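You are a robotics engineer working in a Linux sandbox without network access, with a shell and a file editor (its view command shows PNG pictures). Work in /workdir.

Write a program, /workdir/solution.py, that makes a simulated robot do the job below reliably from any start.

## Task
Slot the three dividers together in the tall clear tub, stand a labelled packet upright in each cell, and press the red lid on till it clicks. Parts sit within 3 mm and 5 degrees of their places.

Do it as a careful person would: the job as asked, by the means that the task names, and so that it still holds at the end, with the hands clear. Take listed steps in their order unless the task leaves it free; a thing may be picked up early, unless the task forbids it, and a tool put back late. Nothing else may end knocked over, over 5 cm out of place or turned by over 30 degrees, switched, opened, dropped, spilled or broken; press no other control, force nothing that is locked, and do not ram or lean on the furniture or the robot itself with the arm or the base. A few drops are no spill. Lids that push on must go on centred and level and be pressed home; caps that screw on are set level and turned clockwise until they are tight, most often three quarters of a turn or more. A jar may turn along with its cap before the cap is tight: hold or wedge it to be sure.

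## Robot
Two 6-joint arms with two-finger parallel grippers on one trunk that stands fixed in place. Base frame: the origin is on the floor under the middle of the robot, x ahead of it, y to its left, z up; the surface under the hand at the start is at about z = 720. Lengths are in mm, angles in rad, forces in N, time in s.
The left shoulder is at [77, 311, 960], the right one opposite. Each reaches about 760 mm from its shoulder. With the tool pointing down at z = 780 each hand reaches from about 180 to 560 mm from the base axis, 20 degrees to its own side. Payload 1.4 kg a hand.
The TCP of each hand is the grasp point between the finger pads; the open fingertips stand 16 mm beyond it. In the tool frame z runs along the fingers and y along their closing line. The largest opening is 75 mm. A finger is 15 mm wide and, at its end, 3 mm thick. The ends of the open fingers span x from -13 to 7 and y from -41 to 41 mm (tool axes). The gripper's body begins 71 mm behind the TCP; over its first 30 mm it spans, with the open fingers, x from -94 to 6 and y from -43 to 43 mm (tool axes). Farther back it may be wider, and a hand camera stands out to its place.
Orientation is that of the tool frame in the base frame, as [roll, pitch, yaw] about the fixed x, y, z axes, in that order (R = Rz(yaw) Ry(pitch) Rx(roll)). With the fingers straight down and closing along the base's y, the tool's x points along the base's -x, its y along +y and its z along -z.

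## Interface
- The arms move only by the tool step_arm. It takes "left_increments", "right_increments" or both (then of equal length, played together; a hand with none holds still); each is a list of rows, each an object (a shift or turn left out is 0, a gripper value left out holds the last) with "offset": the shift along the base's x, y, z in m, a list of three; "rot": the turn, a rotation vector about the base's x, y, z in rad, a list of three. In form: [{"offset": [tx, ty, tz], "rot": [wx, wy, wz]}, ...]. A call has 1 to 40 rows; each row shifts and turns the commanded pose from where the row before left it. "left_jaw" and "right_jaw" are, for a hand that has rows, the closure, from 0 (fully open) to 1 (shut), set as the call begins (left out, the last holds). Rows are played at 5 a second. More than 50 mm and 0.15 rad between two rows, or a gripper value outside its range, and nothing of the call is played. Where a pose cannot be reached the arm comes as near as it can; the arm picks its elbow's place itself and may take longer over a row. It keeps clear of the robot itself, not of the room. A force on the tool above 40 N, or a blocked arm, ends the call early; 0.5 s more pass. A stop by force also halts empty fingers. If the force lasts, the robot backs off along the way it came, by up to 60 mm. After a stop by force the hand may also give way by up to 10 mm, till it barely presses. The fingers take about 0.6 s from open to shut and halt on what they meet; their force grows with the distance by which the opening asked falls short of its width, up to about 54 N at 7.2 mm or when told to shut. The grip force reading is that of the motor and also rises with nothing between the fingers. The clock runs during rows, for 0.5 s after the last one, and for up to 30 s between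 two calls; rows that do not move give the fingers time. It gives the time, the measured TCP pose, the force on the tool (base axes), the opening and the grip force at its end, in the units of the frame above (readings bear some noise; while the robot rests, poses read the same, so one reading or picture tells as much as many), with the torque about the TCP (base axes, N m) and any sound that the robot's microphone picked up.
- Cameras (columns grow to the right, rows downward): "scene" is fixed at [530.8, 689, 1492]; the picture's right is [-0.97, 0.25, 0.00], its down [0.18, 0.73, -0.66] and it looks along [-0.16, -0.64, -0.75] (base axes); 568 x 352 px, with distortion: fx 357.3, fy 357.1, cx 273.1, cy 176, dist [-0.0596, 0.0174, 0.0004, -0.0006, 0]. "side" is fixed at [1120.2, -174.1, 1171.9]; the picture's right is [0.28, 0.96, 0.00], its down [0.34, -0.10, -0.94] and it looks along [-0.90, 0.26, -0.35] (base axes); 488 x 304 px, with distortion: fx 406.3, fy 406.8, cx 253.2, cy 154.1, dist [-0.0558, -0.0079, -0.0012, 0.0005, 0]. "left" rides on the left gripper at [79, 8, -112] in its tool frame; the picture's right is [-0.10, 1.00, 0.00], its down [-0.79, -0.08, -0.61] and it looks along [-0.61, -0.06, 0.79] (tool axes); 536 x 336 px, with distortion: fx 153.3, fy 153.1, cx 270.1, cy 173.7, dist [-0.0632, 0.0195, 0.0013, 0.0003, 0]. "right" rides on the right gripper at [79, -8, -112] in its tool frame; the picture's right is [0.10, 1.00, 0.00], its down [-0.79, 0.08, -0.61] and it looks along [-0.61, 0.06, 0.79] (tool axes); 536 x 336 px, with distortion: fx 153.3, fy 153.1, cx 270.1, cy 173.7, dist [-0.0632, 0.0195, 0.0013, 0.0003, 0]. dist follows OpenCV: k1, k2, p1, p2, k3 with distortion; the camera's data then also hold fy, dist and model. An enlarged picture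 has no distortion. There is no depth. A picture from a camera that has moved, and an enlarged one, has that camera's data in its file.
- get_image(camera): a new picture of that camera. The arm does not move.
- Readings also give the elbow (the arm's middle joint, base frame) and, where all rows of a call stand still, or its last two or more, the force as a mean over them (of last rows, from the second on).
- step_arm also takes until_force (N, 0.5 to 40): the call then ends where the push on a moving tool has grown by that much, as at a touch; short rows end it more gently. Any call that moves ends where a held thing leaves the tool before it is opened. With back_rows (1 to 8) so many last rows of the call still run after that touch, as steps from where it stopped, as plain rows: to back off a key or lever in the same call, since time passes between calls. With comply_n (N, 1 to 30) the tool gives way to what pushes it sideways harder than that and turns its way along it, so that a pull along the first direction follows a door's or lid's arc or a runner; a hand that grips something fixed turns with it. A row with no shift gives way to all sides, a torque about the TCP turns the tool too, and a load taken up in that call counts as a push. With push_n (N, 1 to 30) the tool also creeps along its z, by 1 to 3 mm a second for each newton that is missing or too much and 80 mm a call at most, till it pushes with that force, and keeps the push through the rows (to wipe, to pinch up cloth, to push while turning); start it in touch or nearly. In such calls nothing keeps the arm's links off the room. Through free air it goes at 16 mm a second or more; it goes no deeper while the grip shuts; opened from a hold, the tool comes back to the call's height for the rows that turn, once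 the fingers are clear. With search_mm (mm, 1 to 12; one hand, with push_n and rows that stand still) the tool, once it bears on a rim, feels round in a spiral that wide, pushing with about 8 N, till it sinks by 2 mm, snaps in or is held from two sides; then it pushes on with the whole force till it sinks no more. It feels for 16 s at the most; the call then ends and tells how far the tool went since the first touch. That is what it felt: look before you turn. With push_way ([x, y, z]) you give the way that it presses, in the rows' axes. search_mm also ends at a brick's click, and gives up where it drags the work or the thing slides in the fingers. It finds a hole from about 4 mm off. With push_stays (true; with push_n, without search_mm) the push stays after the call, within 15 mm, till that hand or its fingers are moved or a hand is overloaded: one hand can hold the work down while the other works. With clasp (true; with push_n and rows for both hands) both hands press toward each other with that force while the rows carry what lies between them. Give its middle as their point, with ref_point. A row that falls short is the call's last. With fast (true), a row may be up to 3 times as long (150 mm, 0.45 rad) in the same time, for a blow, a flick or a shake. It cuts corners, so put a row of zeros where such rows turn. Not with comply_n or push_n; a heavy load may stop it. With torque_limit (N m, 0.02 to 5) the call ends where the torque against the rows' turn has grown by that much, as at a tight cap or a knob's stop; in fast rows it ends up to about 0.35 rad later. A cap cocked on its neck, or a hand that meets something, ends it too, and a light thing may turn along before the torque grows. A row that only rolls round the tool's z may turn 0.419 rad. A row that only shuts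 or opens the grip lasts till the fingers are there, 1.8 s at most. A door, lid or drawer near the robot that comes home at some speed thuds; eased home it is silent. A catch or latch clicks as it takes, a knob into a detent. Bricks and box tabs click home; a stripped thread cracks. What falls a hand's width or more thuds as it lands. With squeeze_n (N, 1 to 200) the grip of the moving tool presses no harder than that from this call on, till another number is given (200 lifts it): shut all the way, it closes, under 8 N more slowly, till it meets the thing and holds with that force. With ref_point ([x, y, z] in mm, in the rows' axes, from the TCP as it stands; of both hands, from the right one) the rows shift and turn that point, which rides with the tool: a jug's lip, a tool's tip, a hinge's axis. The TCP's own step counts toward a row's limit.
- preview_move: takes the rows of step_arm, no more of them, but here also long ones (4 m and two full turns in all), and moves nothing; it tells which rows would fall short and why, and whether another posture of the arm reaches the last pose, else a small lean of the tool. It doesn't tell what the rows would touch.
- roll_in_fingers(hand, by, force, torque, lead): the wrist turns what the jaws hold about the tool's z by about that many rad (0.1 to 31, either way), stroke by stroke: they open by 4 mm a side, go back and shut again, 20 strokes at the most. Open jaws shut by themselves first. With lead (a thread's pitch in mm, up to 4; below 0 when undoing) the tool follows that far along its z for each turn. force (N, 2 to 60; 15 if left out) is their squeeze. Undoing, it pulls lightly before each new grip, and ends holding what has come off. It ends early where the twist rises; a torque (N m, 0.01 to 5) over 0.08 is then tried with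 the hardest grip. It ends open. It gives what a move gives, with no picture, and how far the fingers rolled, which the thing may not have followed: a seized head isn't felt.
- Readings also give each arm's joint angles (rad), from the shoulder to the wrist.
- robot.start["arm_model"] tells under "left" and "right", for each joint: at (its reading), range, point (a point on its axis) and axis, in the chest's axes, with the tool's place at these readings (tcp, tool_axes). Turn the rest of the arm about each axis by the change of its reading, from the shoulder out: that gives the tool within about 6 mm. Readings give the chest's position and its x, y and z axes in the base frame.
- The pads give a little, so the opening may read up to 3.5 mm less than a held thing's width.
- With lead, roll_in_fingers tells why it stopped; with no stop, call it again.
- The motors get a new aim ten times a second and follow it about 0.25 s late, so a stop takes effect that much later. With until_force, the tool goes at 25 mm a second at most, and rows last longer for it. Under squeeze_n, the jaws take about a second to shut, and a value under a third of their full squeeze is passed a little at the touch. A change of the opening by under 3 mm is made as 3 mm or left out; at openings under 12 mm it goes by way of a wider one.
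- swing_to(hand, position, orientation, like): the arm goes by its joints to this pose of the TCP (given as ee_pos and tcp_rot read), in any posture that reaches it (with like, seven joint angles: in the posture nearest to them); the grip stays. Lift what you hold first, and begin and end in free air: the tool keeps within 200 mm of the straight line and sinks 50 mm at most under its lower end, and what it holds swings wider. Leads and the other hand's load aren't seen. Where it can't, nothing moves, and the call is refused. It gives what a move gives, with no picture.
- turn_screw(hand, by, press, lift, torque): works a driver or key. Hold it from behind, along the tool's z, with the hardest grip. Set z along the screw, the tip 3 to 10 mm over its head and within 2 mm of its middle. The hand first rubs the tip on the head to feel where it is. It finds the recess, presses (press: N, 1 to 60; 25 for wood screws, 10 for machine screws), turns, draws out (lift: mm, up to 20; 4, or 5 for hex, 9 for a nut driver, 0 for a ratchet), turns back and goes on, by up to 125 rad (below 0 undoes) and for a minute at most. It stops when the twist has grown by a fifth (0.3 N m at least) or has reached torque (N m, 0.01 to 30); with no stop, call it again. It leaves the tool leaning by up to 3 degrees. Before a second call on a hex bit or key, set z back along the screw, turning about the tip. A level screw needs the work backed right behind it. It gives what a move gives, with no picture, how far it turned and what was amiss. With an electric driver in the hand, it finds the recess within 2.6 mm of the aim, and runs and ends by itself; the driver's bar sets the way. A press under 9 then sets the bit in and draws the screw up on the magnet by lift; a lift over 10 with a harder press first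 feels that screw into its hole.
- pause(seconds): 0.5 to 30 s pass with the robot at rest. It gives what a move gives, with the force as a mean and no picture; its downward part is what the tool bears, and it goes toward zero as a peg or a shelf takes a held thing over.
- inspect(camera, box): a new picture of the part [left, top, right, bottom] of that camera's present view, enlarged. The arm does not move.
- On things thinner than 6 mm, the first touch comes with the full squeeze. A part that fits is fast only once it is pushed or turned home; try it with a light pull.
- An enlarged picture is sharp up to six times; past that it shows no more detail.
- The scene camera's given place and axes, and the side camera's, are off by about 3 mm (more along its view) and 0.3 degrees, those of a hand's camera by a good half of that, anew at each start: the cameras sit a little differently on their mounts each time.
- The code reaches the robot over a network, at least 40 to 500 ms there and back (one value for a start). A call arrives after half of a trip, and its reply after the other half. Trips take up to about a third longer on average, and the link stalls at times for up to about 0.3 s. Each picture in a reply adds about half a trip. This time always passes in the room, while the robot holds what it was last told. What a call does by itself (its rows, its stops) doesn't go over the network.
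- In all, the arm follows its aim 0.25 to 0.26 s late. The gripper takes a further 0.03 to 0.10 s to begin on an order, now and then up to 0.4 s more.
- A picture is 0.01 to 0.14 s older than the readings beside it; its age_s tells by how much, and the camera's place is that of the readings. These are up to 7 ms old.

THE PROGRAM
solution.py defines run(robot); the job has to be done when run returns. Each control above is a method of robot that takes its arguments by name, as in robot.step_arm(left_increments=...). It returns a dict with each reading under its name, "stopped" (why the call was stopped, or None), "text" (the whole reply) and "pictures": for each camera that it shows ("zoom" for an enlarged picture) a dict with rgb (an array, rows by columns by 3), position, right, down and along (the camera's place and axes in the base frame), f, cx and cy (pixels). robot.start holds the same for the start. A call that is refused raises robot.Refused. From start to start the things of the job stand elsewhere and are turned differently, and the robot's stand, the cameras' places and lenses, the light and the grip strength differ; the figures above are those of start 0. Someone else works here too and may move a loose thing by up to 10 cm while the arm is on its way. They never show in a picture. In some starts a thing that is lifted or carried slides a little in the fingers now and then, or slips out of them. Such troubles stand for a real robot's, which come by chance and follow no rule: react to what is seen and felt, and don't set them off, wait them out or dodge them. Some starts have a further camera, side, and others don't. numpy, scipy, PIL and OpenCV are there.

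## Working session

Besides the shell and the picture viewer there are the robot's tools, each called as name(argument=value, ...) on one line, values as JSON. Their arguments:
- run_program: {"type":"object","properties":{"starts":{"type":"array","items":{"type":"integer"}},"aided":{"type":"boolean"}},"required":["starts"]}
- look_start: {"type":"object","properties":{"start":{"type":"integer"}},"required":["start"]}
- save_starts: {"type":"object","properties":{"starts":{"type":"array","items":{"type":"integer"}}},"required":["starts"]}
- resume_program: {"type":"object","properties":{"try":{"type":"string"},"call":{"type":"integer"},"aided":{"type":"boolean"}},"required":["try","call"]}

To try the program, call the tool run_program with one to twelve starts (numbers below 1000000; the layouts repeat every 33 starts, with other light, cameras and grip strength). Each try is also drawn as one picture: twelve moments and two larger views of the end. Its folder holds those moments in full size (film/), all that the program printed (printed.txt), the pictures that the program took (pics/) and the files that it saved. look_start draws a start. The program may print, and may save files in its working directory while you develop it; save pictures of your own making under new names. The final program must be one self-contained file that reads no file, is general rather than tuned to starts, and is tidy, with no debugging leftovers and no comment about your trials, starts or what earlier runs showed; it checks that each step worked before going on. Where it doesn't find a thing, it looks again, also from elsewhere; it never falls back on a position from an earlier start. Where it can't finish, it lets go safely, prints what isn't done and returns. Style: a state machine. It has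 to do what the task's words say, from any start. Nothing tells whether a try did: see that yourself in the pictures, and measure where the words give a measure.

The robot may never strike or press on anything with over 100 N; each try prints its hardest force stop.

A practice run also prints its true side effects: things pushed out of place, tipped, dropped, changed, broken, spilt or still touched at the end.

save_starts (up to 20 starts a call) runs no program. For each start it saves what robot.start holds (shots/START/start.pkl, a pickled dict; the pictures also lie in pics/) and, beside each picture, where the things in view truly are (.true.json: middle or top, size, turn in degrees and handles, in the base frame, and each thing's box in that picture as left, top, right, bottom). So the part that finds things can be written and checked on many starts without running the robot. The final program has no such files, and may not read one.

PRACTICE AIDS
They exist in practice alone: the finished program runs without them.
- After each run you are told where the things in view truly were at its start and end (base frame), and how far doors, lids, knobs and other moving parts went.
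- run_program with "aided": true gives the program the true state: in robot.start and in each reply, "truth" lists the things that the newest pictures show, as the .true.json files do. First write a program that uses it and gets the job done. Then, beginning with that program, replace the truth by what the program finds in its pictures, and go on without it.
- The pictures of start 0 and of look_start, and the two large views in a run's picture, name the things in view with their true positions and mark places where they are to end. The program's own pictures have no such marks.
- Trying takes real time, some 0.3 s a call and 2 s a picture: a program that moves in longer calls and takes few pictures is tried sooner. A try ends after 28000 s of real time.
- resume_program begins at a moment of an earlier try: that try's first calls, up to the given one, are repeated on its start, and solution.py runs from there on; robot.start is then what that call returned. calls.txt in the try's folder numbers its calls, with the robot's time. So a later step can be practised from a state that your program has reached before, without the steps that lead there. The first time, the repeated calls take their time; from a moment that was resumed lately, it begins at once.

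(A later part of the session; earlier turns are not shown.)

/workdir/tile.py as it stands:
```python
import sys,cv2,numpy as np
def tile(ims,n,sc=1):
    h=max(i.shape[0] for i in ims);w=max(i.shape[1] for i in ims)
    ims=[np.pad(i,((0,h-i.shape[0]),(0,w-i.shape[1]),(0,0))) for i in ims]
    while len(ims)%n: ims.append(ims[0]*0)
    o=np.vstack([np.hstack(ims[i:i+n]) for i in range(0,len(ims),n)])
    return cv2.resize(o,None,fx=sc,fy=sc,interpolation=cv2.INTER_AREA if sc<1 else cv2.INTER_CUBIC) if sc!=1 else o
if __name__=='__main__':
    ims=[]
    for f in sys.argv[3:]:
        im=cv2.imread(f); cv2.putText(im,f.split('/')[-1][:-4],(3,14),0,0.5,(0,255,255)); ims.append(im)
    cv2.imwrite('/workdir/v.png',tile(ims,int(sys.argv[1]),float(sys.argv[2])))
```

```bash
cd /workdir && cat src/c_vision.py src/d_kin.py
```

```text
# ---------------------------------------------------------------- what is believed of poses

def doubt(spread, pivot=(0, 0, 0)):
    """Covariance of a pose that may turn about pivot and shift by spread (deg, mm, in its own axes)."""
    root = np.diag(np.repeat(spread, 6 // len(spread)) * np.repeat([DEG, 1], 3))
    root[3:, :3] = np.cross(pivot, root[:3, :3]).T
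    return root @ root.T


class Belief:
    """One Gaussian over the errors of all things, cameras and arms."""

    def __init__(self):
        self.mean, self.covariance, self.anchors = np.zeros(0), np.zeros((0, 0)), {}

    def extend(self, covariance):
        span = slice(len(self.mean), len(self.mean) + len(covariance))
        self.mean = np.r_[self.mean, np.zeros(len(covariance))]
        self.covariance = block_diag(self.covariance, covariance)
        return span

    def fade(self, span, keep, fresh):
        self.mean[span] *= keep
        self.covariance[span] *= keep
        self.covariance[:, span] *= keep
        self.covariance[span, span] += fresh

    def confine(self, H, sigma):
        """Takes in that H times the errors is within about sigma of its mean."""
        shared = H @ self.covariance
        self.covariance -= shared.T @ np.linalg.solve(shared @ H.T + np.diag(np.square(sigma)), shared)

    def save(self):
        return self.mean.copy(), self.covariance.copy(), dict(self.anchors)

    def restore(self, saved):
        self.mean, self.covariance, self.anchors = (part.copy() for part in saved)


class Frame:
    """An uncertain pose that rides on a parent frame, or on the robot's base."""

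    basis = np.eye(6)

    def __init__(self, belief, T, spread, parent=None):
        self.belief, self.span = belief, belief.extend(np.zeros((6, 6)))
        self.put(T, doubt(spread), parent)

    def put(self, local, covariance, parent=None):
        self.belief.anchors[self] = parent, local
        self.belief.fade(self.span, 0, covariance)

    def loosen(self, covariance):
        self.belief.fade(self.span, 1, covariance)

    @property
    def parent(self):
        return self.belief.anchors[self][0]

    @property
    def local(self):
        return self.belief.anchors[self][1] @ untwist(self.belief.mean[self.span])

    @property
    def T(self):
        return self.parent.T @ self.local if self.parent else self.local


def motion(frame, into):
    """The matrix that turns a change of the belief into the frame's twist, in the axes of into."""
    M = np.zeros((6, len(frame.belief.mean)))
    while frame:
        A = inv(into) @ frame.T
        spin, slide = A[:3, :3] @ frame.basis.reshape(2, 3, -1)
        M[:, frame.span] = np.r_[spin, slide + np.cross(A[:3, 3], spin.T).T]
        frame = frame.parent
    return M


# ---------------------------------------------------------------- outlines in pictures

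def camera_pose(picture):
    axes = np.array([picture["right"], picture["down"], picture["along"]]).T
    return pose(Rotation.from_matrix(axes).as_matrix(), picture["position"])


class View:
    """An enlarged picture and the frame of the camera that took it."""

    def __init__(self, picture, camera):
        self.rgb, self.camera = np.asarray(picture["rgb"]), camera
        self.last = np.array(self.rgb.shape[1::-1], np.float32) - 1
        self.f, self.centre = float(picture["f"]), np.array([picture["cx"], picture["cy"]], np.float32) - 0.5
        self.cache = {}

    def pixels(self, points):
        return points[..., :2] * (self.f / np.maximum(points[..., 2:], 1)) + self.centre

    def inside(self, pixels):
        within = (pixels > 3) & (pixels < self.last - 3)
        return within[..., 0] & within[..., 1]

    def drift(self, points, directions):
        """How far the points' pixels go along the directions for a twist in the camera's frame."""
        depth = points[:, 2:]
        push = np.c_[directions, -(directions * points[:, :2] / depth).sum(1)] * self.f / depth
        return np.c_[np.cross(points, push), push]

    def channel(self, name):
        if name not in self.cache:
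            r, g, b = cv2.split(cv2.GaussianBlur(self.rgb.astype(np.float32), (0, 0), 0.7))
            self.cache[name] = {"pale": 0.45 * g + 0.55 * b, "red": r - np.maximum(g, b),
                                "yellow": np.minimum(r, g) - b}[name]
        return self.cache[name]

    def sample(self, name, pixels):
        flat = pixels.reshape(len(pixels), -1, 2).astype(np.float32)
        values = cv2.remap(self.channel(name), flat, None, cv2.INTER_LINEAR, borderMode=cv2.BORDER_REPLICATE)
        return values.reshape(pixels.shape[:-1])

    def responses(self, shape, reach):
        """For 24 directions, how clearly (of 127) the shape's channel falls that way near each pixel."""
        key = shape.channel, shape.contrast, reach
        if key in self.cache:
            return self.cache[key]
        if reach:
            disc = cv2.getStructuringElement(cv2.MORPH_ELLIPSE, (2 * reach + 1,) * 2)
            maps = [cv2.dilate(m, disc) for m in self.responses(shape, 0).view(np.uint8)]
            maps = [cv2.blur(m, (2 * reach - 1,) * 2).view(np.int8) - cv2.blur(m, (61, 61)).view(np.int8) for m in maps]
        else:
            y, x = np.mgrid[-5:6, -5:6]
            maps = []
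            for a in np.arange(12) * math.pi / 12:
                across, along = x * math.cos(a) + y * math.sin(a), y * math.cos(a) - x * math.sin(a)
                kernel = -across * np.exp(-across ** 2 / 1.6 - along ** 2 / 40)
                kernel[np.abs(kernel) < 0.15] = 0
                maps.append(cv2.filter2D(self.channel(shape.channel), -1, kernel / kernel.clip(0).sum()))
            maps = np.array(maps + [-m for m in maps])
            maps = 127 * (maps / shape.contrast).clip(0, 1) * (maps > 0.8 * maps.max(0))
        self.cache[key] = maps = np.array(maps, np.int8)
        maps[:, [0, -1]] = maps[:, :, [0, -1]] = 0
        return maps

    def score(self, shape, columns, rows, run, normal, reach):
        """How much of an outline lies near edges, beyond chance, for each of many sets of its pixels."""
        maps = self.responses(shape, reach)
        way = np.round(np.arctan2(normal[:, 1], normal[:, 0]) / (math.pi / 12)).astype(np.int32) % 24
        u, v = ((p + 0.5).clip(0, last).astype(np.int32) for p, last in zip((columns, rows), self.last))
        return maps.take((way * maps.shape[1] + v) * maps.shape[2] + u) @ (worth(run) / 127).astype(np.float32)


CHANCE = 0.25


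def worth(run):
    return (norm(run) / 4).clip(0, 1)


class Sighting:
    """A thing in a view. Screens are (solids, frame) that may stand in the way."""

    def __init__(self, view, thing, screens=()):
        self.view, self.thing, self.screens = view, thing, list(screens)
        self.shape, self.unhidden = thing.form, thing.form.edges
        self.length = self.matched = 0.0

    def cull(self):
        """Keeps the pieces of edge that nothing hides."""
        shape, eye, T = self.shape, self.view.camera.T[:3, 3], self.thing.T
        keep = np.ones(len(shape.edges), bool)
        for solids, frame in [(shape.opaque, self.thing)] + self.screens:
            S = inv(frame.T)
            keep &= ~hidden(solids, apply(S, eye), apply(S @ T, shape.edges[:, 0]), -0.3 if frame is self.thing else 1)
        self.unhidden = shape.edges[keep]

    def outline(self, most=None):
        """The pieces of outline in sight: place before the camera, pixel, half run and outward normal."""
        view, T = self.view, inv(self.view.camera.T) @ self.thing.T
        facing = np.einsum("nfk,nk->nf", self.unhidden[:, 2:], self.unhidden[:, 0] - inv(T)[:3, 3])
        edges = self.unhidden[facing[:, 0] * facing[:, 1] < 0]
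        middle, half, first, second = moved(T, edges[::1 + len(edges) // most] if most else edges).transpose(1, 0, 2)
        pixel = view.pixels(middle)
        run = (view.pixels(middle + half) - view.pixels(middle - half)) / 2
        normal = run[:, ::-1] * [1, -1] / (norm(run)[:, None] + 1e-9)
        normal *= np.sign(((view.pixels(middle + 0.1 * (first + second)) - pixel) * normal).sum(1))[:, None]
        keep = (middle[:, 2] > 15) & (norm(run) > 0.4)
        return middle[keep], pixel[keep], run[keep], normal[keep]

    def motion(self):
        C = self.view.camera.T
        return motion(self.thing, C) - motion(self.view.camera, C)

    def measure(self, reach):
        """Looks across the outline for edges: drift, offset (px) and weight of each piece."""
        outline = self.outline()
        place, pixel, run, normal = (part[self.view.inside(outline[1])] for part in outline)
        self.length, self.matched = worth(run).sum(), 0.0
        if not len(place):
            return np.zeros((0, 6)), np.zeros(0), np.zeros(0)
        steps = np.arange(-math.ceil(2 * reach) - 2, math.ceil(2 * reach) + 2.1, 0.5)
        grid = (pixel[:, None, None] + steps[:, None, None] * normal[:, None, None]
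                + np.linspace(-0.85, 0.85, 7)[:, None] * run[:, None, None])
        profile = self.view.sample(self.shape.channel, grid)
        falls = profile[:, :-4] - profile[:, 4:]
        fall, steps = falls.mean(2) - 0.5 * falls.std(2), steps[3:-3]
        before, here, after = fall[:, :-2], fall[:, 1:-1], fall[:, 2:]
        clear = np.where((here >= before) & (here > after), here.clip(0) / self.shape.contrast, 0) ** 2
        clear = clear / (clear + 0.3)
        best = np.arange(len(place)), (clear * np.exp(-0.5 * (steps / reach) ** 2)).argmax(1)
        bend = np.minimum(before[best] - 2 * here[best] + after[best], -1e-6)
        offset = steps[best[1]] + (0.25 * (before[best] - after[best]) / bend).clip(-0.25, 0.25)
        weight = worth(run) * clear[best]
        self.matched = weight @ np.exp(-0.5 * (offset / 1.5) ** 2)
        return self.view.drift(place, normal), offset, weight / (1 + (offset / reach) ** 2) ** 2


def support(sightings):
    """The share of the outlines that was found on edges."""
    return sum(s.matched for s in sightings) / (sum(s.length for s in sightings) + 3)


def merit(sightings):
    return sum(s.matched - CHANCE * s.length for s in sightings)


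def fit(belief, sightings, start=0.0, reaches=(6, 4, 3, 2, 1.5, 1.2)):
    """Updates the belief so that the outlines lie on edges; returns its squared surprise at that."""
    if not sightings:
        return 0.0
    prior, P = belief.mean, belief.covariance
    belief.mean = prior + start
    for s in sightings:
        s.cull()
    motions = [s.motion() for s in sightings]
    values, vectors = np.linalg.eigh(np.concatenate(motions) @ P @ np.concatenate(motions).T)
    root = P @ np.concatenate(motions).T @ (vectors[:, values > 1e-10] / np.sqrt(values[values > 1e-10]))
    for reach in reaches:
        drifts, offsets, weights = zip(*(s.measure(reach) for s in sightings))
        J = np.concatenate([d @ (M @ root) for d, M in zip(drifts, motions)])
        offset = np.concatenate([o + d @ (M @ (belief.mean - prior)) for o, d, M in zip(offsets, drifts, motions)])
        w = weight = np.concatenate(weights) / max(1.0, reach / 2) ** 2
        for _ in range(4):
            remaining = np.linalg.inv(np.eye(J.shape[1]) + (J.T * w) @ J)
            step = remaining @ (J.T @ (w * offset))
            w = weight / (1 + ((offset - J @ step) / (0.5 * reach)) ** 2)
        belief.mean = prior + root @ step
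    belief.covariance = P - root @ (np.eye(len(step)) - remaining) @ root.T
    for s in sightings:
        s.measure(reaches[-1])
    return step @ step


def guesses(belief, sightings, count=3):
    """Changes of the belief, drawn from its own spread, that bring the outlines nearest to edges."""
    values, vectors = np.linalg.eigh(belief.covariance)
    root, tests = vectors * np.sqrt(values.clip(0)), []
    for s in sightings:
        s.cull()
        place, pixel, run, normal = s.outline(90)
        if len(place):
            drift = np.stack([s.view.drift(place, np.tile(axis, (len(place), 1))) for axis in np.eye(2)], 1)
            tests.append((s, pixel, run, normal, drift @ (s.motion() @ root)))
    if not tests:
        return []
    stacked = np.concatenate([test[-1] for test in tests])
    _, strength, ways = np.linalg.svd(stacked.reshape(-1, len(root)) / math.sqrt(len(stacked)), full_matrices=False)
    ways, strength = ways[strength > 0.7], strength[strength > 0.7]
    if norm(strength) < 2:
        return []
    random, best, scale = np.random.default_rng(0), np.zeros((1, len(ways))), 1.3
    for draws in (int(np.clip(20 * strength @ strength, 1500, 20000)), 60, 60):
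        tried = (best + scale * random.normal(size=(draws, *best.shape))).reshape(-1, len(ways)).astype(np.float32)
        reach, total = int(np.clip(scale * norm(strength) / 8, 1, 3)) * 2, -0.05 * (tried ** 2).sum(1)
        for s, pixel, run, normal, drift in tests:
            moves = tried @ np.ascontiguousarray((drift @ ways.T).transpose(1, 2, 0), np.float32)
            total += s.view.score(s.shape, *(moves + pixel.T[:, None].astype(np.float32)), run, normal, reach)
        best, scale = distinct(tried[np.argsort(-total)], strength, 0.3 * scale * norm(strength), 25), scale / 2.5
    return distinct(best, strength, 4, count) @ ways @ root.T


def distinct(rows, scale, apart, count):
    """The first rows that lie that far apart."""
    kept = []
    while len(rows) and len(kept) < count:
        kept.append(rows[0])
        rows = rows[norm((rows - rows[0]) * scale) > apart]
    return np.array(kept)


def match(belief, sightings):
    """Fits the outlines from several beginnings and keeps the best fit."""
    prior, results = belief.save(), []
    for start in [0.0, *guesses(belief, sightings)]:
        surprise = fit(belief, sightings, start)
        results.append((merit(sightings) - 0.1 * surprise, belief.mean - prior[0]))
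        belief.restore(prior)
    return fit(belief, sightings, max(results, key=lambda result: result[0])[1], (2, 1.5, 1.2))

# ---------------------------------------------------------------- arm geometry

JOINTS = [0, 1, 3, 4, 5, 6]
DOWN = pose(np.diag([-1.0, 1.0, -1.0]), (0, 0, 0))
TIPS = np.array([(-8.0, 0, 16), (7, 0, 16)])
MOST_EASE = 7 * DEG


class Linkage:
    """Forward and inverse kinematics of one arm, from the robot's own description."""

    def __init__(self, model, chest):
        self.zero = np.array(model["at"])[JOINTS]
        self.low, self.high = np.array(model["range"])[JOINTS].T
        self.points = p = np.array(model["point"])[JOINTS] + chest
        self.axes = np.array(model["axis"])[JOINTS]
        self.axes /= norm(self.axes)[:, None]
        self.tool = pose(Rotation.from_matrix(np.array(model["tool_axes"]).T).as_matrix(), model["tcp"] + chest)
        self.sense = round(self.axes[0, 2])
        self.base = np.r_[p[0, :2], p[1, 2]]
        self.shoulder, self.upper, self.fore = norm(p[1] - self.base), norm(p[2] - p[1]), norm(p[3] - p[2])
        self.straight = self.zero[2] - math.acos((p[2] - p[1]) @ (p[3] - p[2]) / (self.upper * self.fore))
        wrist = p[4] + self.axes[4] * ((p[5] - p[4]) @ self.axes[4])
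        self.neck, self.wrist = norm(wrist - p[3]), apply(inv(self.tool), wrist)
        self.low[2] = self.straight + 0.4

    def forward(self, q):
        """The tool's pose, and each joint's axis and a point on it."""
        T, axes, points = np.eye(4), [], []
        for axis, point, angle in zip(self.axes, self.points, q - self.zero):
            axes.append(T[:3, :3] @ axis)
            points.append(apply(T, point))
            R = rot(axis * angle)
            T = T @ pose(R, point - R @ point)
        return T @ self.tool, np.array(axes), np.array(points)

    def inverse(self, T):
        """Joint angles for poses (..., 4, 4); out of reach, the elbow comes out bent backward."""
        x, z = T[..., :3, 0], T[..., :3, 2]
        w = T[..., :3, :3] @ self.wrist + T[..., :3, 3] - self.base
        bearing = np.arctan2(w[..., 1], w[..., 0])
        c, s = np.cos(bearing), np.sin(bearing)
        dip = np.arctan2(z[..., 0] * c + z[..., 1] * s, z[..., 2]) % (2 * math.pi)
        out, up = norm(w[..., :2]) - self.shoulder - self.neck * np.sin(dip), w[..., 2] - self.neck * np.cos(dip)
        cosine = (out ** 2 + up ** 2 - self.upper ** 2 - self.fore ** 2) / (2 * self.upper * self.fore)
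        bend = np.arccos(np.clip(cosine, -1, 1))
        lift = np.arctan2(out, up) - np.arctan2(self.fore * np.sin(bend), self.upper + self.fore * np.cos(bend))
        elbow = bend + self.straight
        sway = math.pi / 2 - self.sense * np.arcsin(np.clip(z[..., 1] * c - z[..., 0] * s, -1, 1))
        inward = np.stack([c * np.cos(dip), s * np.cos(dip), -np.sin(dip)], -1)
        roll = self.sense * np.arctan2((np.cross(inward, x) * z).sum(-1), (inward * x).sum(-1))
        return np.stack([self.sense * bearing, lift, elbow - np.maximum(cosine - 1, 0), dip - lift - elbow,
                         sway, roll], -1)

    def leaned(self, tools, pivots, angle):
        """Tool poses tipped toward the shoulder about points below them, which shortens the reach."""
        out = pivots - self.base
        axis = np.stack([out[..., 1], -out[..., 0], 0 * out[..., 2]], -1) / norm(out[..., :2])[..., None]
        T = np.tile(np.eye(4), axis.shape[:-1] + (1, 1))
        T[..., :3, :3] = Rotation.from_rotvec(angle * axis.reshape(-1, 3)).as_matrix().reshape(T[..., :3, :3].shape)
        T[..., :3, 3] = pivots - (T[..., :3, :3] @ pivots[..., None])[..., 0]
        return T @ tools


def read_pose(reply, side):
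    return pose(Rotation.from_euler("xyz", reply[side + "_tcp_rot"]).as_matrix(), reply[side + "_ee_pos"])


def line(start, end, stride, swing):
    """Poses from start (left out) to end, at most stride mm and swing rad apart."""
    travel, angle = end[:3, 3] - start[:3, 3], rotvec(end[:3, :3] @ start[:3, :3].T)
    n = max(1, math.ceil(norm(travel) / stride), math.ceil(norm(angle) / swing))
    return np.array([pose(rot(angle * k / n) @ start[:3, :3], start[:3, 3] + travel * k / n) for k in range(1, n + 1)])



@lru_cache(None)
def gripper(opening):
    """The hand's solids in the tool frame; the last two are its camera and that camera's stalk."""
    sections = [(16, -8, 3), (0, -22, 7), (-22, -40, 13.5), (-36, -55, 20), (-48, -93, 25), (-58, -93, 25)]
    fingers = [Solid([(x, s * (opening / 2 + y), z) for z, back, thick in part for x in (back, 7) for y in (0, thick)])
               for s in (-1, 1) for part in (sections[:4], sections[3:])]
    return fingers + [box((-94, 7), (-45, 45), (-85, -58)), box((-74, -14), (-30, 30), (-200, -85)),
                      box((-14, 80), (-14, 14), (-127, -117)), box((75, 103), (-22, 22), (-138, -106))]
```

```bash
cd /workdir && cat dev/hook.py dev/dbg.py dev/state.py dev/x1.py t3.py show.py summ.py build.sh ed.py; ls
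```

```text
# ======== development hooks (not part of the final program)
import os,traceback
NAMES={'packet':'yellow label packet','lid':'red tub lid','short divider':'short divider','long divider':'long divider','tub':'tall clear tub','divider rest':'divider rest'}
class Dev: log=[];truth={};n=0;last=[];job=None;t0=time.time();moves=[];save=True;dir='.'
class Proxy:
    def __init__(s,r): s.r=r;s.start=r.start;s.Refused=r.Refused;Dev.log.append(('start',{},r.start))
    def __getattr__(s,name):
        def f(**k):
            r=getattr(s.r,name)(**k);rr=dict(r)
            if r.get('pictures'): rr['pictures']={c:dict(p,rgb=cv2.imencode('.png',np.asarray(p['rgb']))[1]) for c,p in r['pictures'].items()} if Dev.save else None
            Dev.log.append((name,k,rr))
            for t in r.get('truth') or []: Dev.truth[(t['name'],tuple(t['centre']))]=t
            if r.get('stopped'): print('   STOPPED',len(Dev.log)-1,r['stopped'])
            if name!='inspect':
                for l in r['text'].split('\n'):
                    if not l.startswith(('left','right','chest','clock')): print('   TEXT',len(Dev.log)-1,l)
            return r
        return f
def versus(t):
    c=apply(t.T,(0,0,t.shape.height/2));T=[u for u in Dev.truth.values() if u['name']==NAMES[t.shape.name]]
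    if not T: return ''
    u=min(T,key=lambda u:norm(c-u['centre']))
    return 'err %s yaw %.1f tilt %.1f/%s'%((c-u['centre']).round(1),wrap(yaw_of(t.T)-u.get('yaw',0)*DEG,math.pi)/DEG,tilt_of(t.T)/DEG,u.get('tilt'))
_sight=World.sightings
def sight(self,views,things):
    Dev.last=views;return _sight(self,views,things)
World.sightings=sight
_look=World.look
def look(self,things,*a,**k):
    Dev.truth={};t0=time.process_time();r=_look(self,things,*a,**k);Dev.n+=1;dt=time.process_time()-t0
    S=_sight(self,Dev.last,things)
    for s in S: s.cull();s.measure(1.2)
    print('  look %d c%d %.1fs'%(Dev.n,len(Dev.log)-1,dt),' | '.join('%s%s %.2f (%s) %s'%('MISSING '*(t in r),t.shape.name[:6].strip(),support([s for s in S if s.thing is t]),' '.join('%s%.2f/%d'%(s.view.camera.name[0],support([s]),s.length) for s in S if s.thing is t),versus(t)) for t in things))
    p=Dev.job.plan
    if p and p.thing in things and p.thing.parent and p.thing.parent is not self.rest: print('       misfit',(twist(inv(Dev.job.place())@p.thing.T)/U).round(1),'gap',p.arm.gap,'F',p.arm.reply[p.arm.side+'_wrist_force'],'slid',(twist(inv(p.grasp)@inv(p.thing.local))/U).round(1) if p.thing.parent is p.arm else '')
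    if Dev.last: cv2.imwrite(Dev.dir+'/look%03d.jpg'%Dev.n,tile([draw([s for s in S if s.view is v],text='%d %s'%(Dev.n,v.camera.name)) for v in Dev.last],3),[1,88])
    return r
World.look=look
_play=Arm.play
def play(self,aims,*a,**k):
    q0=self.q;r=_play(self,aims,*a,**k);Dev.moves.append((self.side,q0,np.array(aims),self.q,self.reply[self.side+'_wrist_force'],self.reply[self.side+'_ft_torque'],len(Dev.log)-1));return r
Arm.play=play
_settle=Arm.settle
def settle(self,tool,points,*a,**k):
    n=len(Dev.log);m=self.miss(tool,points);r=_settle(self,tool,points,*a,**k);print('       settle %.1f %.1f -> %.1f %.1f in %d'%(*m,*self.miss(tool,points),len(Dev.log)-n));return r
Arm.settle=settle
import io
Dev.states=[];Dev.resume=None
def named(): return {k:v for k,v in globals().items() if isinstance(v,Shape) or (isinstance(v,type) and v.__module__==Job.__module__)}
def freeze(job):
    ids={id(v):k for k,v in named().items()};ids[id(job.world.arms[0].robot)]='robot'
    for c in job.world.cameras: ids[id(c.lens)]='lens '+c.name
    b=io.BytesIO();p=type('P',(pickle.Pickler,),{'persistent_id':lambda s,o:ids.get(id(o))})(b);p.dump(job.__dict__);return b.getvalue()
def thaw(data,robot,start):
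    N=dict(named(),robot=robot,**{'lens '+c:p for c,p in start['pictures'].items()})
    return type('P',(pickle.Unpickler,),{'persistent_load':lambda s,k:N[k]})(io.BytesIO(data)).load()
def resume(folder,call,state=None):
    start,states=pickle.load(open('/workdir/runs/%s/states.pkl'%folder,'rb'));_,name,n,data=[s for s in states if s[0]==call][0]
    def init(self,robot): self.__dict__=thaw(data,robot,start);Dev.log[:]=[('start',{},start)]+[None]*call;Dev.n=n;Dev.job=self
    Job.__init__=init;Job.survey=lambda self:getattr(self,state or name)
def traced(name):
    f=getattr(Job,name)
    def g(self,*a,**k):
        Dev.job=self;p=self.plan
        print(name.upper(),'c%d %.0fs'%(len(Dev.log)-1,time.time()-Dev.t0),*(('%s %s cost %.1f at %s grasp %s tilt %.0f to %s'%(p.thing.shape.name,p.arm.side,p.cost,p.thing.T[:2,3].round(),p.grasp[:3,3].round(),180-tilt_of(p.grasp)/DEG,p.target[:3,3].round()),) if name=='approach' else ()))
        if Dev.save: Dev.states.append((len(Dev.log)-1,name,Dev.n,freeze(self)))
        return f(self,*a,**k)
    setattr(Job,name,g)
for name in list(vars(Job))[list(vars(Job)).index('survey'):]:
    if callable(getattr(Job,name,None)) and not name.startswith('_'): traced(name)
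_run=run
_print=print
Dev.out=None
def print(*a,**k):
    t=' '.join(map(str,a))
    if not Dev.save: return _print(t)
    Dev.out=Dev.out or open('full.txt','w');Dev.out.write(t+'\n');Dev.out.flush()
    if not t.startswith((' ','CHOOSE','APPROACH','GRIP','LIFT','CARRY','INSERT','RELEASE','CHECK','SURVEY','CALIB','FINISH')) or 'heard' in t: _print(t[-900:])
def run(robot):
    cv2.setNumThreads(1)
    try: _run(Proxy(robot))
    except Exception: print(traceback.format_exc())
    finally:
        if Dev.save: pickle.dump(Dev.log,open('log.pkl','wb'));pickle.dump(Dev.moves,open('moves.pkl','wb'));pickle.dump((Dev.log[0][2],Dev.states),open('states.pkl','wb'))
    print('END c%d %.0fs'%(len(Dev.log)-1,time.time()-Dev.t0))
_distinct=distinct
def distinct(rows,scale,apart,count):
    r=_distinct(rows,scale,apart,count)
    if apart==25: print('  candidates',' '.join('%.2f(%d,%d)'%tuple(x[:3]) for x in r))
    return r
import pickle,sys,time,glob
np.set_printoptions(precision=2,suppress=True,linewidth=200)
U=np.repeat([DEG,1],3)
def tile(ims,n,sc=1):
    h=max(i.shape[0] for i in ims);w=max(i.shape[1] for i in ims)
    ims=[np.pad(i,((0,h-i.shape[0]),(0,w-i.shape[1]),(0,0))) for i in ims]
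    while len(ims)%n: ims.append(ims[0]*0)
    o=np.vstack([np.hstack(ims[i:i+n]) for i in range(0,len(ims),n)])
    return cv2.resize(o,None,fx=sc,fy=sc,interpolation=cv2.INTER_AREA if sc<1 else cv2.INTER_CUBIC) if sc!=1 else o
def draw(sightings,sc=1.0,gain=1.3,text='',view=None):
    im=cv2.resize(np.clip((view or sightings[0].view).rgb[...,::-1]*gain,0,255).astype(np.uint8),None,fx=sc,fy=sc,interpolation=cv2.INTER_CUBIC)
    for s in sightings:
        o=s.outline();_,px,run,n=[p[s.view.inside(o[1])] for p in o];_,off,w=s.measure(1.2)
        for p,r,o,ww in zip(px,run,off,w):
            l=min(1,np.linalg.norm(r)/4)
            a,b=[tuple(np.rint(((p+k*r+.5)*sc-.5)*16).astype(int).tolist()) for k in(-.3,.3)]
            cv2.line(im,a,b,(0,255,0) if ww/l>.3 else (255,0,255),1,cv2.LINE_AA,4)
    cv2.putText(im,text+' '+' '.join('%.2f'%support([s]) for s in sightings),(3,14),0,.45,(0,255,255))
    return im
exec(open('/workdir/dev/replay.py').read().split("if __name__")[0])
def job_at(folder,call):
    start,states=pickle.load(open('/workdir/runs/%s/states.pkl'%folder,'rb'));_,name,n,data=[s for s in states if s[0]==call][0]
    j=Job.__new__(Job);j.__dict__=thaw(data,None,start);return j
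resume('012_start2',544)
def press(self):
    w=self.world
    for a in w.arms: a.both=w.arms;a.sounds=''
    arm=self.plan.arm;lid=w.lid;g=shift(z=-6)@self.plan.grasp
    arm.jaws(26);self.go(arm,lid.T@g);w.look([lid,w.tub])
    arm.slide(shift(z=28)@lid.T@g);arm.settle(shift(z=28)@lid.T@g,TIPS);arm.slide(lid.T@g,stride=6);w.look([lid,w.tub])
    q0=arm.q;T0=arm.T
    def half(s,aims):
        play(s,aims[:17]);r=arm.reply;print('PUSH',r['clock'],r.get(arm.side+'_mean force'),r[arm.side+'_ft_torque'],(arm.q-q0)*1e3,twist(inv(T0)@arm.T)/U);play(s,aims[17:])
    for f in 19,:
        Arm.play=half;arm.bear_down(f);Arm.play=play
        lid.loosen(doubt((1,2)));w.look([lid,w.tub]);print([(t['centre'],t['tilt'],t['foot_top_z']) for t in Dev.truth.values() if 'tub' in t['name']])
    arm.slide(lid.T@self.plan.grasp);arm.jaws(0,50);arm.slide(shift(z=35)@arm.T);w.look([lid,w.tub]);print([(t['centre'],t['tilt'],t['foot_top_z']) for t in Dev.truth.values() if 'tub' in t['name']])
Job.press=press
import os;os.environ['OMP_NUM_THREADS']=os.environ['OPENBLAS_NUM_THREADS']='1'
exec(open('dev/env.py').read())
from lay import things
def world_at(st,seed=None):
    class R: start=pickle.load(open('shots/%d/start.pkl'%st,'rb'))
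    j=Job(R);w=j.world;k=0
    for t in things(st):
        T=upright(*t['centre'][:2],t['foot_top_z'][0],t.get('yaw',0)*DEG) if 'foot_top_z' in t else None
        if t['name']=='tall clear tub': w.tub.stand(T)
        if t['name']=='red tub lid': w.lid.stand(T)
        if t['name']=='short divider': w.rest.stand(T@shift(z=-14))
        if t['name']=='yellow label packet': w.packets[k].stand(T);k+=1
    for t in (w.tub,w.rest,*w.parts): t.found=True
    if seed is not None:
        n=w.arms[1].span.stop;w.belief.mean[:n]+=np.random.default_rng(seed*100+st).multivariate_normal(np.zeros(n),w.belief.covariance[:n,:n])
    w.mark_area();return j
if __name__=='__main__':
  for st in range(33):
    j=world_at(st,int(sys.argv[1]));w=j.world;o='%2d'%st;t0=time.time()
    try:
        for n in range(20):
            if j.choose()!=j.approach: break
            p=j.plan;o+=' %s%s%s%.0f'%('' if p.parent else '*',p.thing.shape.name[:2].title(),p.arm.side[0],p.cost)
            p.thing.put(p.target,doubt((0,0)),p.parent)
            if p.parent: p.thing.seat=int(np.argmin([norm((s-p.target)[:3,3]) for s in SEATS[p.thing.shape]]))
    except GiveUp as e: o+=' FAIL '+str(e)
    print(o,'%.1fs'%(time.time()-t0),flush=True)
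import sys,re
t=open('runs/%s/full.txt'%sys.argv[1]).read().split('\n');c=0
for l in t:
    m=re.search(r' c(\d+) ',l)
    if m: c=int(m[1])
    if int(sys.argv[2])<=c<=int(sys.argv[3]):
        l=re.sub(r' +',' ',l);l=re.sub(r' [\d.]+s( |$)',' ',l,count=1).replace('[ ','[').replace(' ]',']')
        if len(sys.argv)<5: l=re.sub(r'(\| \S* ?tub \S+) .*',r'\1',l)
        print(l[:230])
import sys,re,glob,numpy as np
for d in sorted(sum([glob.glob('runs/%s*'%a if '_' not in a else 'runs/'+a) for a in sys.argv[1:]],[])):
    t=open(d+'/full.txt').read();o=''
    for blk in re.split(r'\n(?=APPROACH)',t)[1:]:
        m=re.match(r'APPROACH c(\d+) \d+s (\w+).*? (left|right) cost ([\d.]+).* to \[(.*)\]',blk)
        sl=[np.array(x.split(),float) for x in re.findall(r'slid \[(.*?)\]',blk)]
        mf=re.findall(r'misfit \[(.*?)\]',blk.split('PRESS')[0]);mf=np.array(mf[-1].split(),float) if mf else np.zeros(6)
        o+=' %s%s@%s'%(m[2][:2].title(),m[3][0],m[1])+(':%.1f'%np.hypot(*mf[3:5]) if 'CHECK' in blk else ':--')
        if sl and (np.abs(np.array(sl)).max(0)>[4,3,3,4.5,2,5]).any(): o+='S%d/%d'%(np.abs(np.array(sl))[:,:3].max(),np.abs(np.array(sl))[:,3:].max())
        for k,c,n in('MISSING','M',0),('INSERT','I',1),('STOPPED','!',0),('candidates','F',0):
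            if blk.count(k)>n: o+=c+str(blk.count(k))
    s=np.array(re.findall(r'settle \S+ \S+ -> (\S+) \S+ in (\d)',t),float)
    print(d[5:],o,'| settle',int(s[:,1].sum()) if len(s) else '',int((s[:,1]==5).sum()) if len(s) else '',re.findall(r'Done|Not finished.*|Traceback',t))
#!/bin/bash
cd /workdir
if [ "$1" = final ]; then cat src/*.py > solution.py; else cat src/*.py dev/dbg.py dev/hook.py $1 > solution.py; fi
python3 -c "import ast;ast.parse(open('solution.py').read())" && wc -l solution.py
def edit(f,*pairs):
    s=open('/workdir/'+f).read()
    for p in pairs:
        if len(p)==2:
            assert p[0] in s,('missing',f,p[0]);s=s.replace(*p)
        else:
            a=s.index(p[0]);b=s.index(p[1],a) if p[1] else len(s);s=s[:a]+p[2]+s[b:]
    open('/workdir/'+f,'w').write(s)
build.sh
cal2.pkl
cut.py
dev
ed.py
lay.png
lay.py
old
pics
runs
shots
show.py
slides.py
solution.py
src
start0
summ.py
t1.py
t2.py
t3.py
t4.py
t5.py
t6.py
t7.py
t8.py
t9.py
tile.py
v.png
```

```bash
cd /workdir && python3 show.py 017_start17 140 240
```

```text
 look 33 c140 short 0.67 (s0.55/9 r0.69/22 l0.46/11) | tub 0.77
 misfit [0.1 0.1 -0. -0.6 0.7 -0.1] gap 2.3 F [0.1, -0.5, 2.9] slid [-0.1 0.1 -0. 1.2 -0.1 2.1]
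RELEASE c140 
CHECK c143 
 look 34 c146 short 0.68 (s0.40/19 r0.75/43 l0.63/21) | tub 0.73
 misfit [-0.1 -0.1 -0. -0.4 0.6 -0.2] gap 75.1 F [-1.8, 0.1, -2.7] slid 
CHOOSE c146 
APPROACH c146 long divider right cost 0.3 at [415. 29.] grasp [-24. 0. 60.] tilt 20 to [0. -20. 4.]
 look 35 c151 long d 0.83 (s0.79/23 r0.88/37 l0.70/43) 
GRIP c151 
 look 36 c155 long d 0.79 (s0.70/16 r0.86/40 l0.66/42) 
 settle 0.9 -0.2 -> 0.9 -0.2 in 0
 settle 2.2 -0.8 -> 0.4 -2.3 in 4
LIFT c161 
 look 37 c165 long d 0.69 (s0.59/22 r0.82/47 l0.55/62) 
 misfit [0.4 0.3 -2.7 90. -134.6 103.5] gap 2.3 F [-0.8, -0.7, -3.1] slid [-0.1 0.3 0.1 -0. -0.2 2.8]
CARRY c165 
 look 38 c169 long d 0.70 (s0.70/11 r0.76/47 l0.59/58) | tub 0.77
 misfit [0. 0.1 -0.7 -4.3 4.6 105.4] gap 2.3 F [1.1, 0.4, 0.8] slid [-0.1 0.5 0.1 1.4 -0.1 3.7]
INSERT c169 
 settle 6.7 -0.6 -> 0.8 3.3 in 1
 look 39 c173 long d 0.69 (s0.63/11 r0.78/47 l0.58/59) | tub 0.76
 misfit [0.1 -0.4 0. -0.3 -0.3 107.8] gap 2.3 F [-4.1, -3.1, -2.9] slid [-0.1 0.3 0.1 1.7 -0.2 2.4]
 settle 0.4 -5.8 -> 1.0 -1.1 in 3
 look 40 c180 long d 0.70 (s0.68/11 r0.77/47 l0.57/58) | tub 0.77
 misfit [-0. 0.1 -0.1 -0.1 -1.1 82.7] gap 2.3 F [1.5, 0.5, -2.4] slid [-0. 0.5 0.1 1.6 -0.2 3.4]
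 look 41 c184 MISSING long d 0.26 (s0.50/17 r0.38/37 l0.05/51) | tub 0.66
 misfit [-2.2 7.6 -0.8 -9.7 -2.5 58.5] gap 2.3 F [-4.4, -0.9, 19.9] slid [-0. 0.5 0.1 1.5 -0.2 3.3]
LIFT c184 
 look 42 c188 long d 0.67 (s0.60/14 r0.78/43 l0.54/58) 
 misfit [-2.2 -4.2 -0.6 2.5 -1.5 121.3] gap 2.3 F [-2.7, -0.1, -3.6] slid [-0.1 -11.5 0.1 0.3 -0.2 6.7]
CARRY c188 
 look 43 c192 long d 0.72 (s0.70/16 r0.81/46 l0.57/57) | tub 0.75
 misfit [-0. -0.2 -0.6 0.3 1.4 102.4] gap 2.3 F [9.3, 3.5, 0.1] slid [-0.1 -11.3 0.1 2. -0.1 6.]
INSERT c192 
 settle 2.0 -3.6 -> 1.8 -1.8 in 1
 look 44 c196 long d 0.70 (s0.69/16 r0.79/46 l0.56/57) | tub 0.75
 misfit [-0.3 0.1 -0.4 -1.2 0.4 104.6] gap 2.3 F [-1.1, -0.7, -3.1] slid [-0. -11.3 0.1 1.6 -0.1 6.3]
 settle 8.5 8.3 -> 13.5 6.7 in 5
 look 45 c205 long d 0.64 (s0.73/18 r0.68/45 l0.51/56) | tub 0.58
 misfit [-0.7 3. -0.3 -13.1 -2.5 91.7] gap 2.3 F [1.3, 0.7, 6.0] slid [-0.1 -11. 0.1 2.1 -0.1 6.9]
 settle 13.5 7.7 -> 12.8 6.8 in 5
 look 46 c213 long d 0.63 (s0.74/18 r0.67/45 l0.50/56) | tub 0.62
 misfit [-0.9 2.9 -0.4 -12.7 -3.1 91.5] gap 2.3 F [0.4, -0.4, 9.0] slid [-0.1 -10.8 0.1 1.9 -0.2 6.9]
 settle 13.2 7.5 -> 10.1 7.3 in 5
 look 47 c221 long d 0.64 (s0.70/17 r0.72/46 l0.50/56) | tub 0.73
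 misfit [-1. 2.3 -0.4 -10.5 -3.3 93.] gap 2.3 F [1.1, -0.6, 12.6] slid [-0.2 -10.8 0. 1.8 -0.2 6.8]
 settle 11.2 9.0 -> 5.7 -0.6 in 5
 look 48 c229 long d 0.64 (s0.76/23 r0.70/43 l0.47/57) | tub 0.50
 misfit [-0.6 16.7 0.3 -18.6 -2.4 77.7] gap 2.3 F [-8.2, -3.6, 9.0] slid [-0. 5.6 0.1 4.7 -0.1 4.3]
 look 49 c233 long d 0.56 (s0.74/11 r0.55/40 l0.46/54) | MISSING tub 0.21
 misfit [-2.6 9.5 0.2 -40.7 -5. 82.6] gap 2.3 F [-6.8, -2.6, 25.5] slid [-0.1 5.5 0.2 7.7 0.2 9.6]
FOLLOW_TUB c233 
Not finished: tub gone
END c233 
```

```bash
cd /workdir && python3 show.py 017_start19 415 510; cat cut.py; cat dev/env.py dev/replay.py
```

```text
CHECK c416 
 look 82 c419 packet 0.56 (s0.08/0 r0.58/31 l0.39/10) | tub 0.82
 misfit [-0.2 0.2 0. 0.3 -0.9 -0.1] gap 74.7 F [4.6, 2.2, -1.3] slid 
CHOOSE c419 
APPROACH c419 packet right cost 2.4 at [402. -430.] grasp [0. 0. 88.] tilt 10 to [-36. -39. 4.]
 look 83 c424 packet 0.76 (s0.76/28 r0.72/53 l0.00/0) 
GRIP c424 
 look 84 c428 packet 0.76 (s0.76/28 r0.72/54 l0.00/0) 
 settle 2.1 -1.1 -> 0.9 -0.8 in 1
 settle 1.0 -0.1 -> 1.0 -0.1 in 0
LIFT c431 
 look 85 c435 packet 0.71 (s0.74/28 r0.63/36 l0.00/0) 
 misfit [0.5 -1. -168.1 175.2 -208.8 99.3] gap 2.1 F [0.3, 0.0, -2.8] slid [-0. 0.3 0. -0.8 -0.2 -3.1]
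CARRY c435 
 look 86 c439 packet 0.72 (s0.00/0 r0.67/32 l0.68/8) | tub 0.79
 misfit [4.1 -0.9 0. 0.6 6.3 104.7] gap 2.1 F [-10.9, -3.1, -3.7] slid [-0.1 0.1 0.3 -0.5 -0.2 -3.]
INSERT c439 
 settle 6.5 -0.3 -> 8.0 2.6 in 5
 look 87 c447 packet 0.66 (s0.00/3 r0.68/31 l0.67/8) | tub 0.78
 misfit [4.5 -1.2 0.3 -0.3 8.5 106.8] gap 2.1 F [-8.8, -1.5, -3.8] slid [0.1 -0.4 0.4 -0. -0.2 -3.8]
 settle 8.7 1.8 -> 10.8 3.3 in 5
 look 88 c455 packet 0.62 (s0.00/5 r0.67/31 l0.65/8) | tub 0.78
 misfit [4.8 -1.8 0.1 1. 10.8 108.5] gap 2.1 F [-1.0, 0.2, -0.2] slid [0.1 -1.1 0.6 0.1 -0.2 -3.7]
 settle 11.0 3.5 -> 2.1 -5.6 in 5
 look 89 c463 packet 0.71 (s0.00/0 r0.66/31 l0.67/8) | tub 0.79
 misfit [3.2 -0.5 -0.2 -0.1 2.3 99.1] gap 2.1 F [-6.3, -1.3, -3.5] slid [-0.1 -1.2 0.6 0.1 -0.2 -3.5]
 settle 1.7 -1.4 -> 10.4 0.2 in 5
 look 90 c472 packet 0.71 (s0.00/0 r0.67/32 l0.66/8) | tub 0.77
 misfit [1.9 -0.6 0. 0.8 8.2 72.8] gap 2.1 F [-5.2, -2.4, -4.9] slid [0.3 -1.4 0.7 0.4 -0.2 -4.2]
 settle 8.3 -1.2 -> 17.9 3.7 in 5
 look 91 c480 packet 0.72 (s0.00/0 r0.68/32 l0.68/8) | tub 0.58
 misfit [3.7 -0.2 -3. 3.6 0.9 77.5] gap 2.1 F [-10.1, -1.6, -4.9] slid [0.2 -0.9 0.6 0.6 -0.2 -4.5]
 settle 5.0 3.5 -> 10.4 -3.1 in 5
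 look 92 c488 packet 0.69 (s0.00/0 r0.68/31 l0.57/8) | tub 0.76
 misfit [4.1 -0.4 -0.9 -3.2 4. 70.] gap 2.1 F [2.2, 0.4, -1.2] slid [0.3 -0.7 0.7 0.6 -0.2 -4.8]
 settle 5.7 -4.0 -> 9.8 -2.5 in 5
 look 93 c496 packet 0.68 (s0.00/0 r0.66/31 l0.59/8) | tub 0.76
 misfit [5. -1. -2. 0.4 -3. 70.9] gap 2.1 F [-2.9, 0.4, -2.8] slid [0.2 -1. 0.7 0.7 -0.2 -4.8]
 STOPPED 502 stopped in row 4 (right hand): the force on the tool passed its limit at 40 N (the readings are from after the stop); the commanded pose is now the measured one
 TEXT 502 stops so far: 1, the hardest at 40 N
 TEXT 502 stopped in row 4 (right hand): the force on the tool passed its limit at 40 N (the readings are from after the stop); the commanded pose is now the measured one
RECOVER c502 
 TEXT 503 stops so far: 1, the hardest at 40 N
 TEXT 504 stops so far: 1, the hardest at 40 N
 look 94 c507 packet 0.48 (s0.16/26 r0.66/32 l0.50/12) | tub 0.77
 misfit [10.1 -2.4 -2.1 0.7 -3.8 107.7] gap 2.1 F [6.8, 1.6, 0.2] slid [0.2 -1.2 0.8 0.8 -0.2 -4.2]
Not finished: stopped
END c507 

import sys,cv2,glob
from tile import tile
d=sys.argv[1] if sys.argv[1][0]=='/' else glob.glob('/workdir/runs/'+sys.argv[1]+('' if '_' in sys.argv[1] else '*'))[0];ims=[]
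for a in sys.argv[4:]:
    n=int(a.rstrip('abc'));im=cv2.imread(d+'/look%03d.jpg'%n);k=max(1,round(im.shape[1]/560));w=im.shape[1]//k
    ims+=[im[:,i*w:(i+1)*w] for i in range(k) if a[-1].isdigit() or 'abc'[i] in a]
cv2.imwrite('/workdir/v.png',tile(ims,int(sys.argv[2]),float(sys.argv[3])))
import glob
for f in sorted(glob.glob('/workdir/src/*.py'))+['/workdir/dev/dbg.py']: exec(compile(open(f).read(),f,'exec'))
"""python3 dev/replay.py RUN [upto call] [patch.py]: feeds a run's logged replies to the present source"""
import os;os.environ['OMP_NUM_THREADS']=os.environ['OPENBLAS_NUM_THREADS']='1'
exec(open('/workdir/dev/env.py').read());exec(compile(open('/workdir/dev/hook.py').read(),'hook','exec'))
class Done(BaseException): pass
def decode(r):
    r=dict(r)
    if r.get('pictures'): r['pictures']={c:dict(p,rgb=cv2.imdecode(p['rgb'],1)) for c,p in r['pictures'].items()}
    return r
class Replay:
    Refused=RuntimeError
    def __init__(s,run,upto=1e9): s.log=pickle.load(open(glob.glob(f'/workdir/runs/{run}*/log.pkl')[0] if '_' not in run else f'/workdir/runs/{run}/log.pkl','rb'));s.start=s.log[0][2];s.i=0;s.upto=upto
    def __getattr__(s,name):
        def f(**k):
            s.i+=1
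            while s.i<len(s.log) and s.log[s.i][0]=='inspect': s.i+=1
            if s.i>=min(len(s.log),s.upto): raise Done
            return s.log[s.i][2]
        return f
    def inspect(s,camera,box):
        j=s.i+1;c=[]
        while j<len(s.log) and s.log[j][0]=='inspect':
            if s.log[j][1]['camera']==camera: c.append((norm(np.array(box)-s.log[j][1]['box']),j))
            j+=1
        if not c: print('no picture',s.i,camera);raise Done
        return decode(s.log[min(c)[1]][2])
def replay(name,upto=1e9):
    Dev.save=False;Dev.dir='/tmp/rp';os.makedirs(Dev.dir,exist_ok=True);Dev.log=[];Dev.n=0
    try: run(Replay(name,upto))
    except Done: pass
if __name__=='__main__':
    if len(sys.argv)>3: exec(open(sys.argv[3]).read())
    replay(sys.argv[1],int(sys.argv[2]) if len(sys.argv)>2 else 1e9)
```

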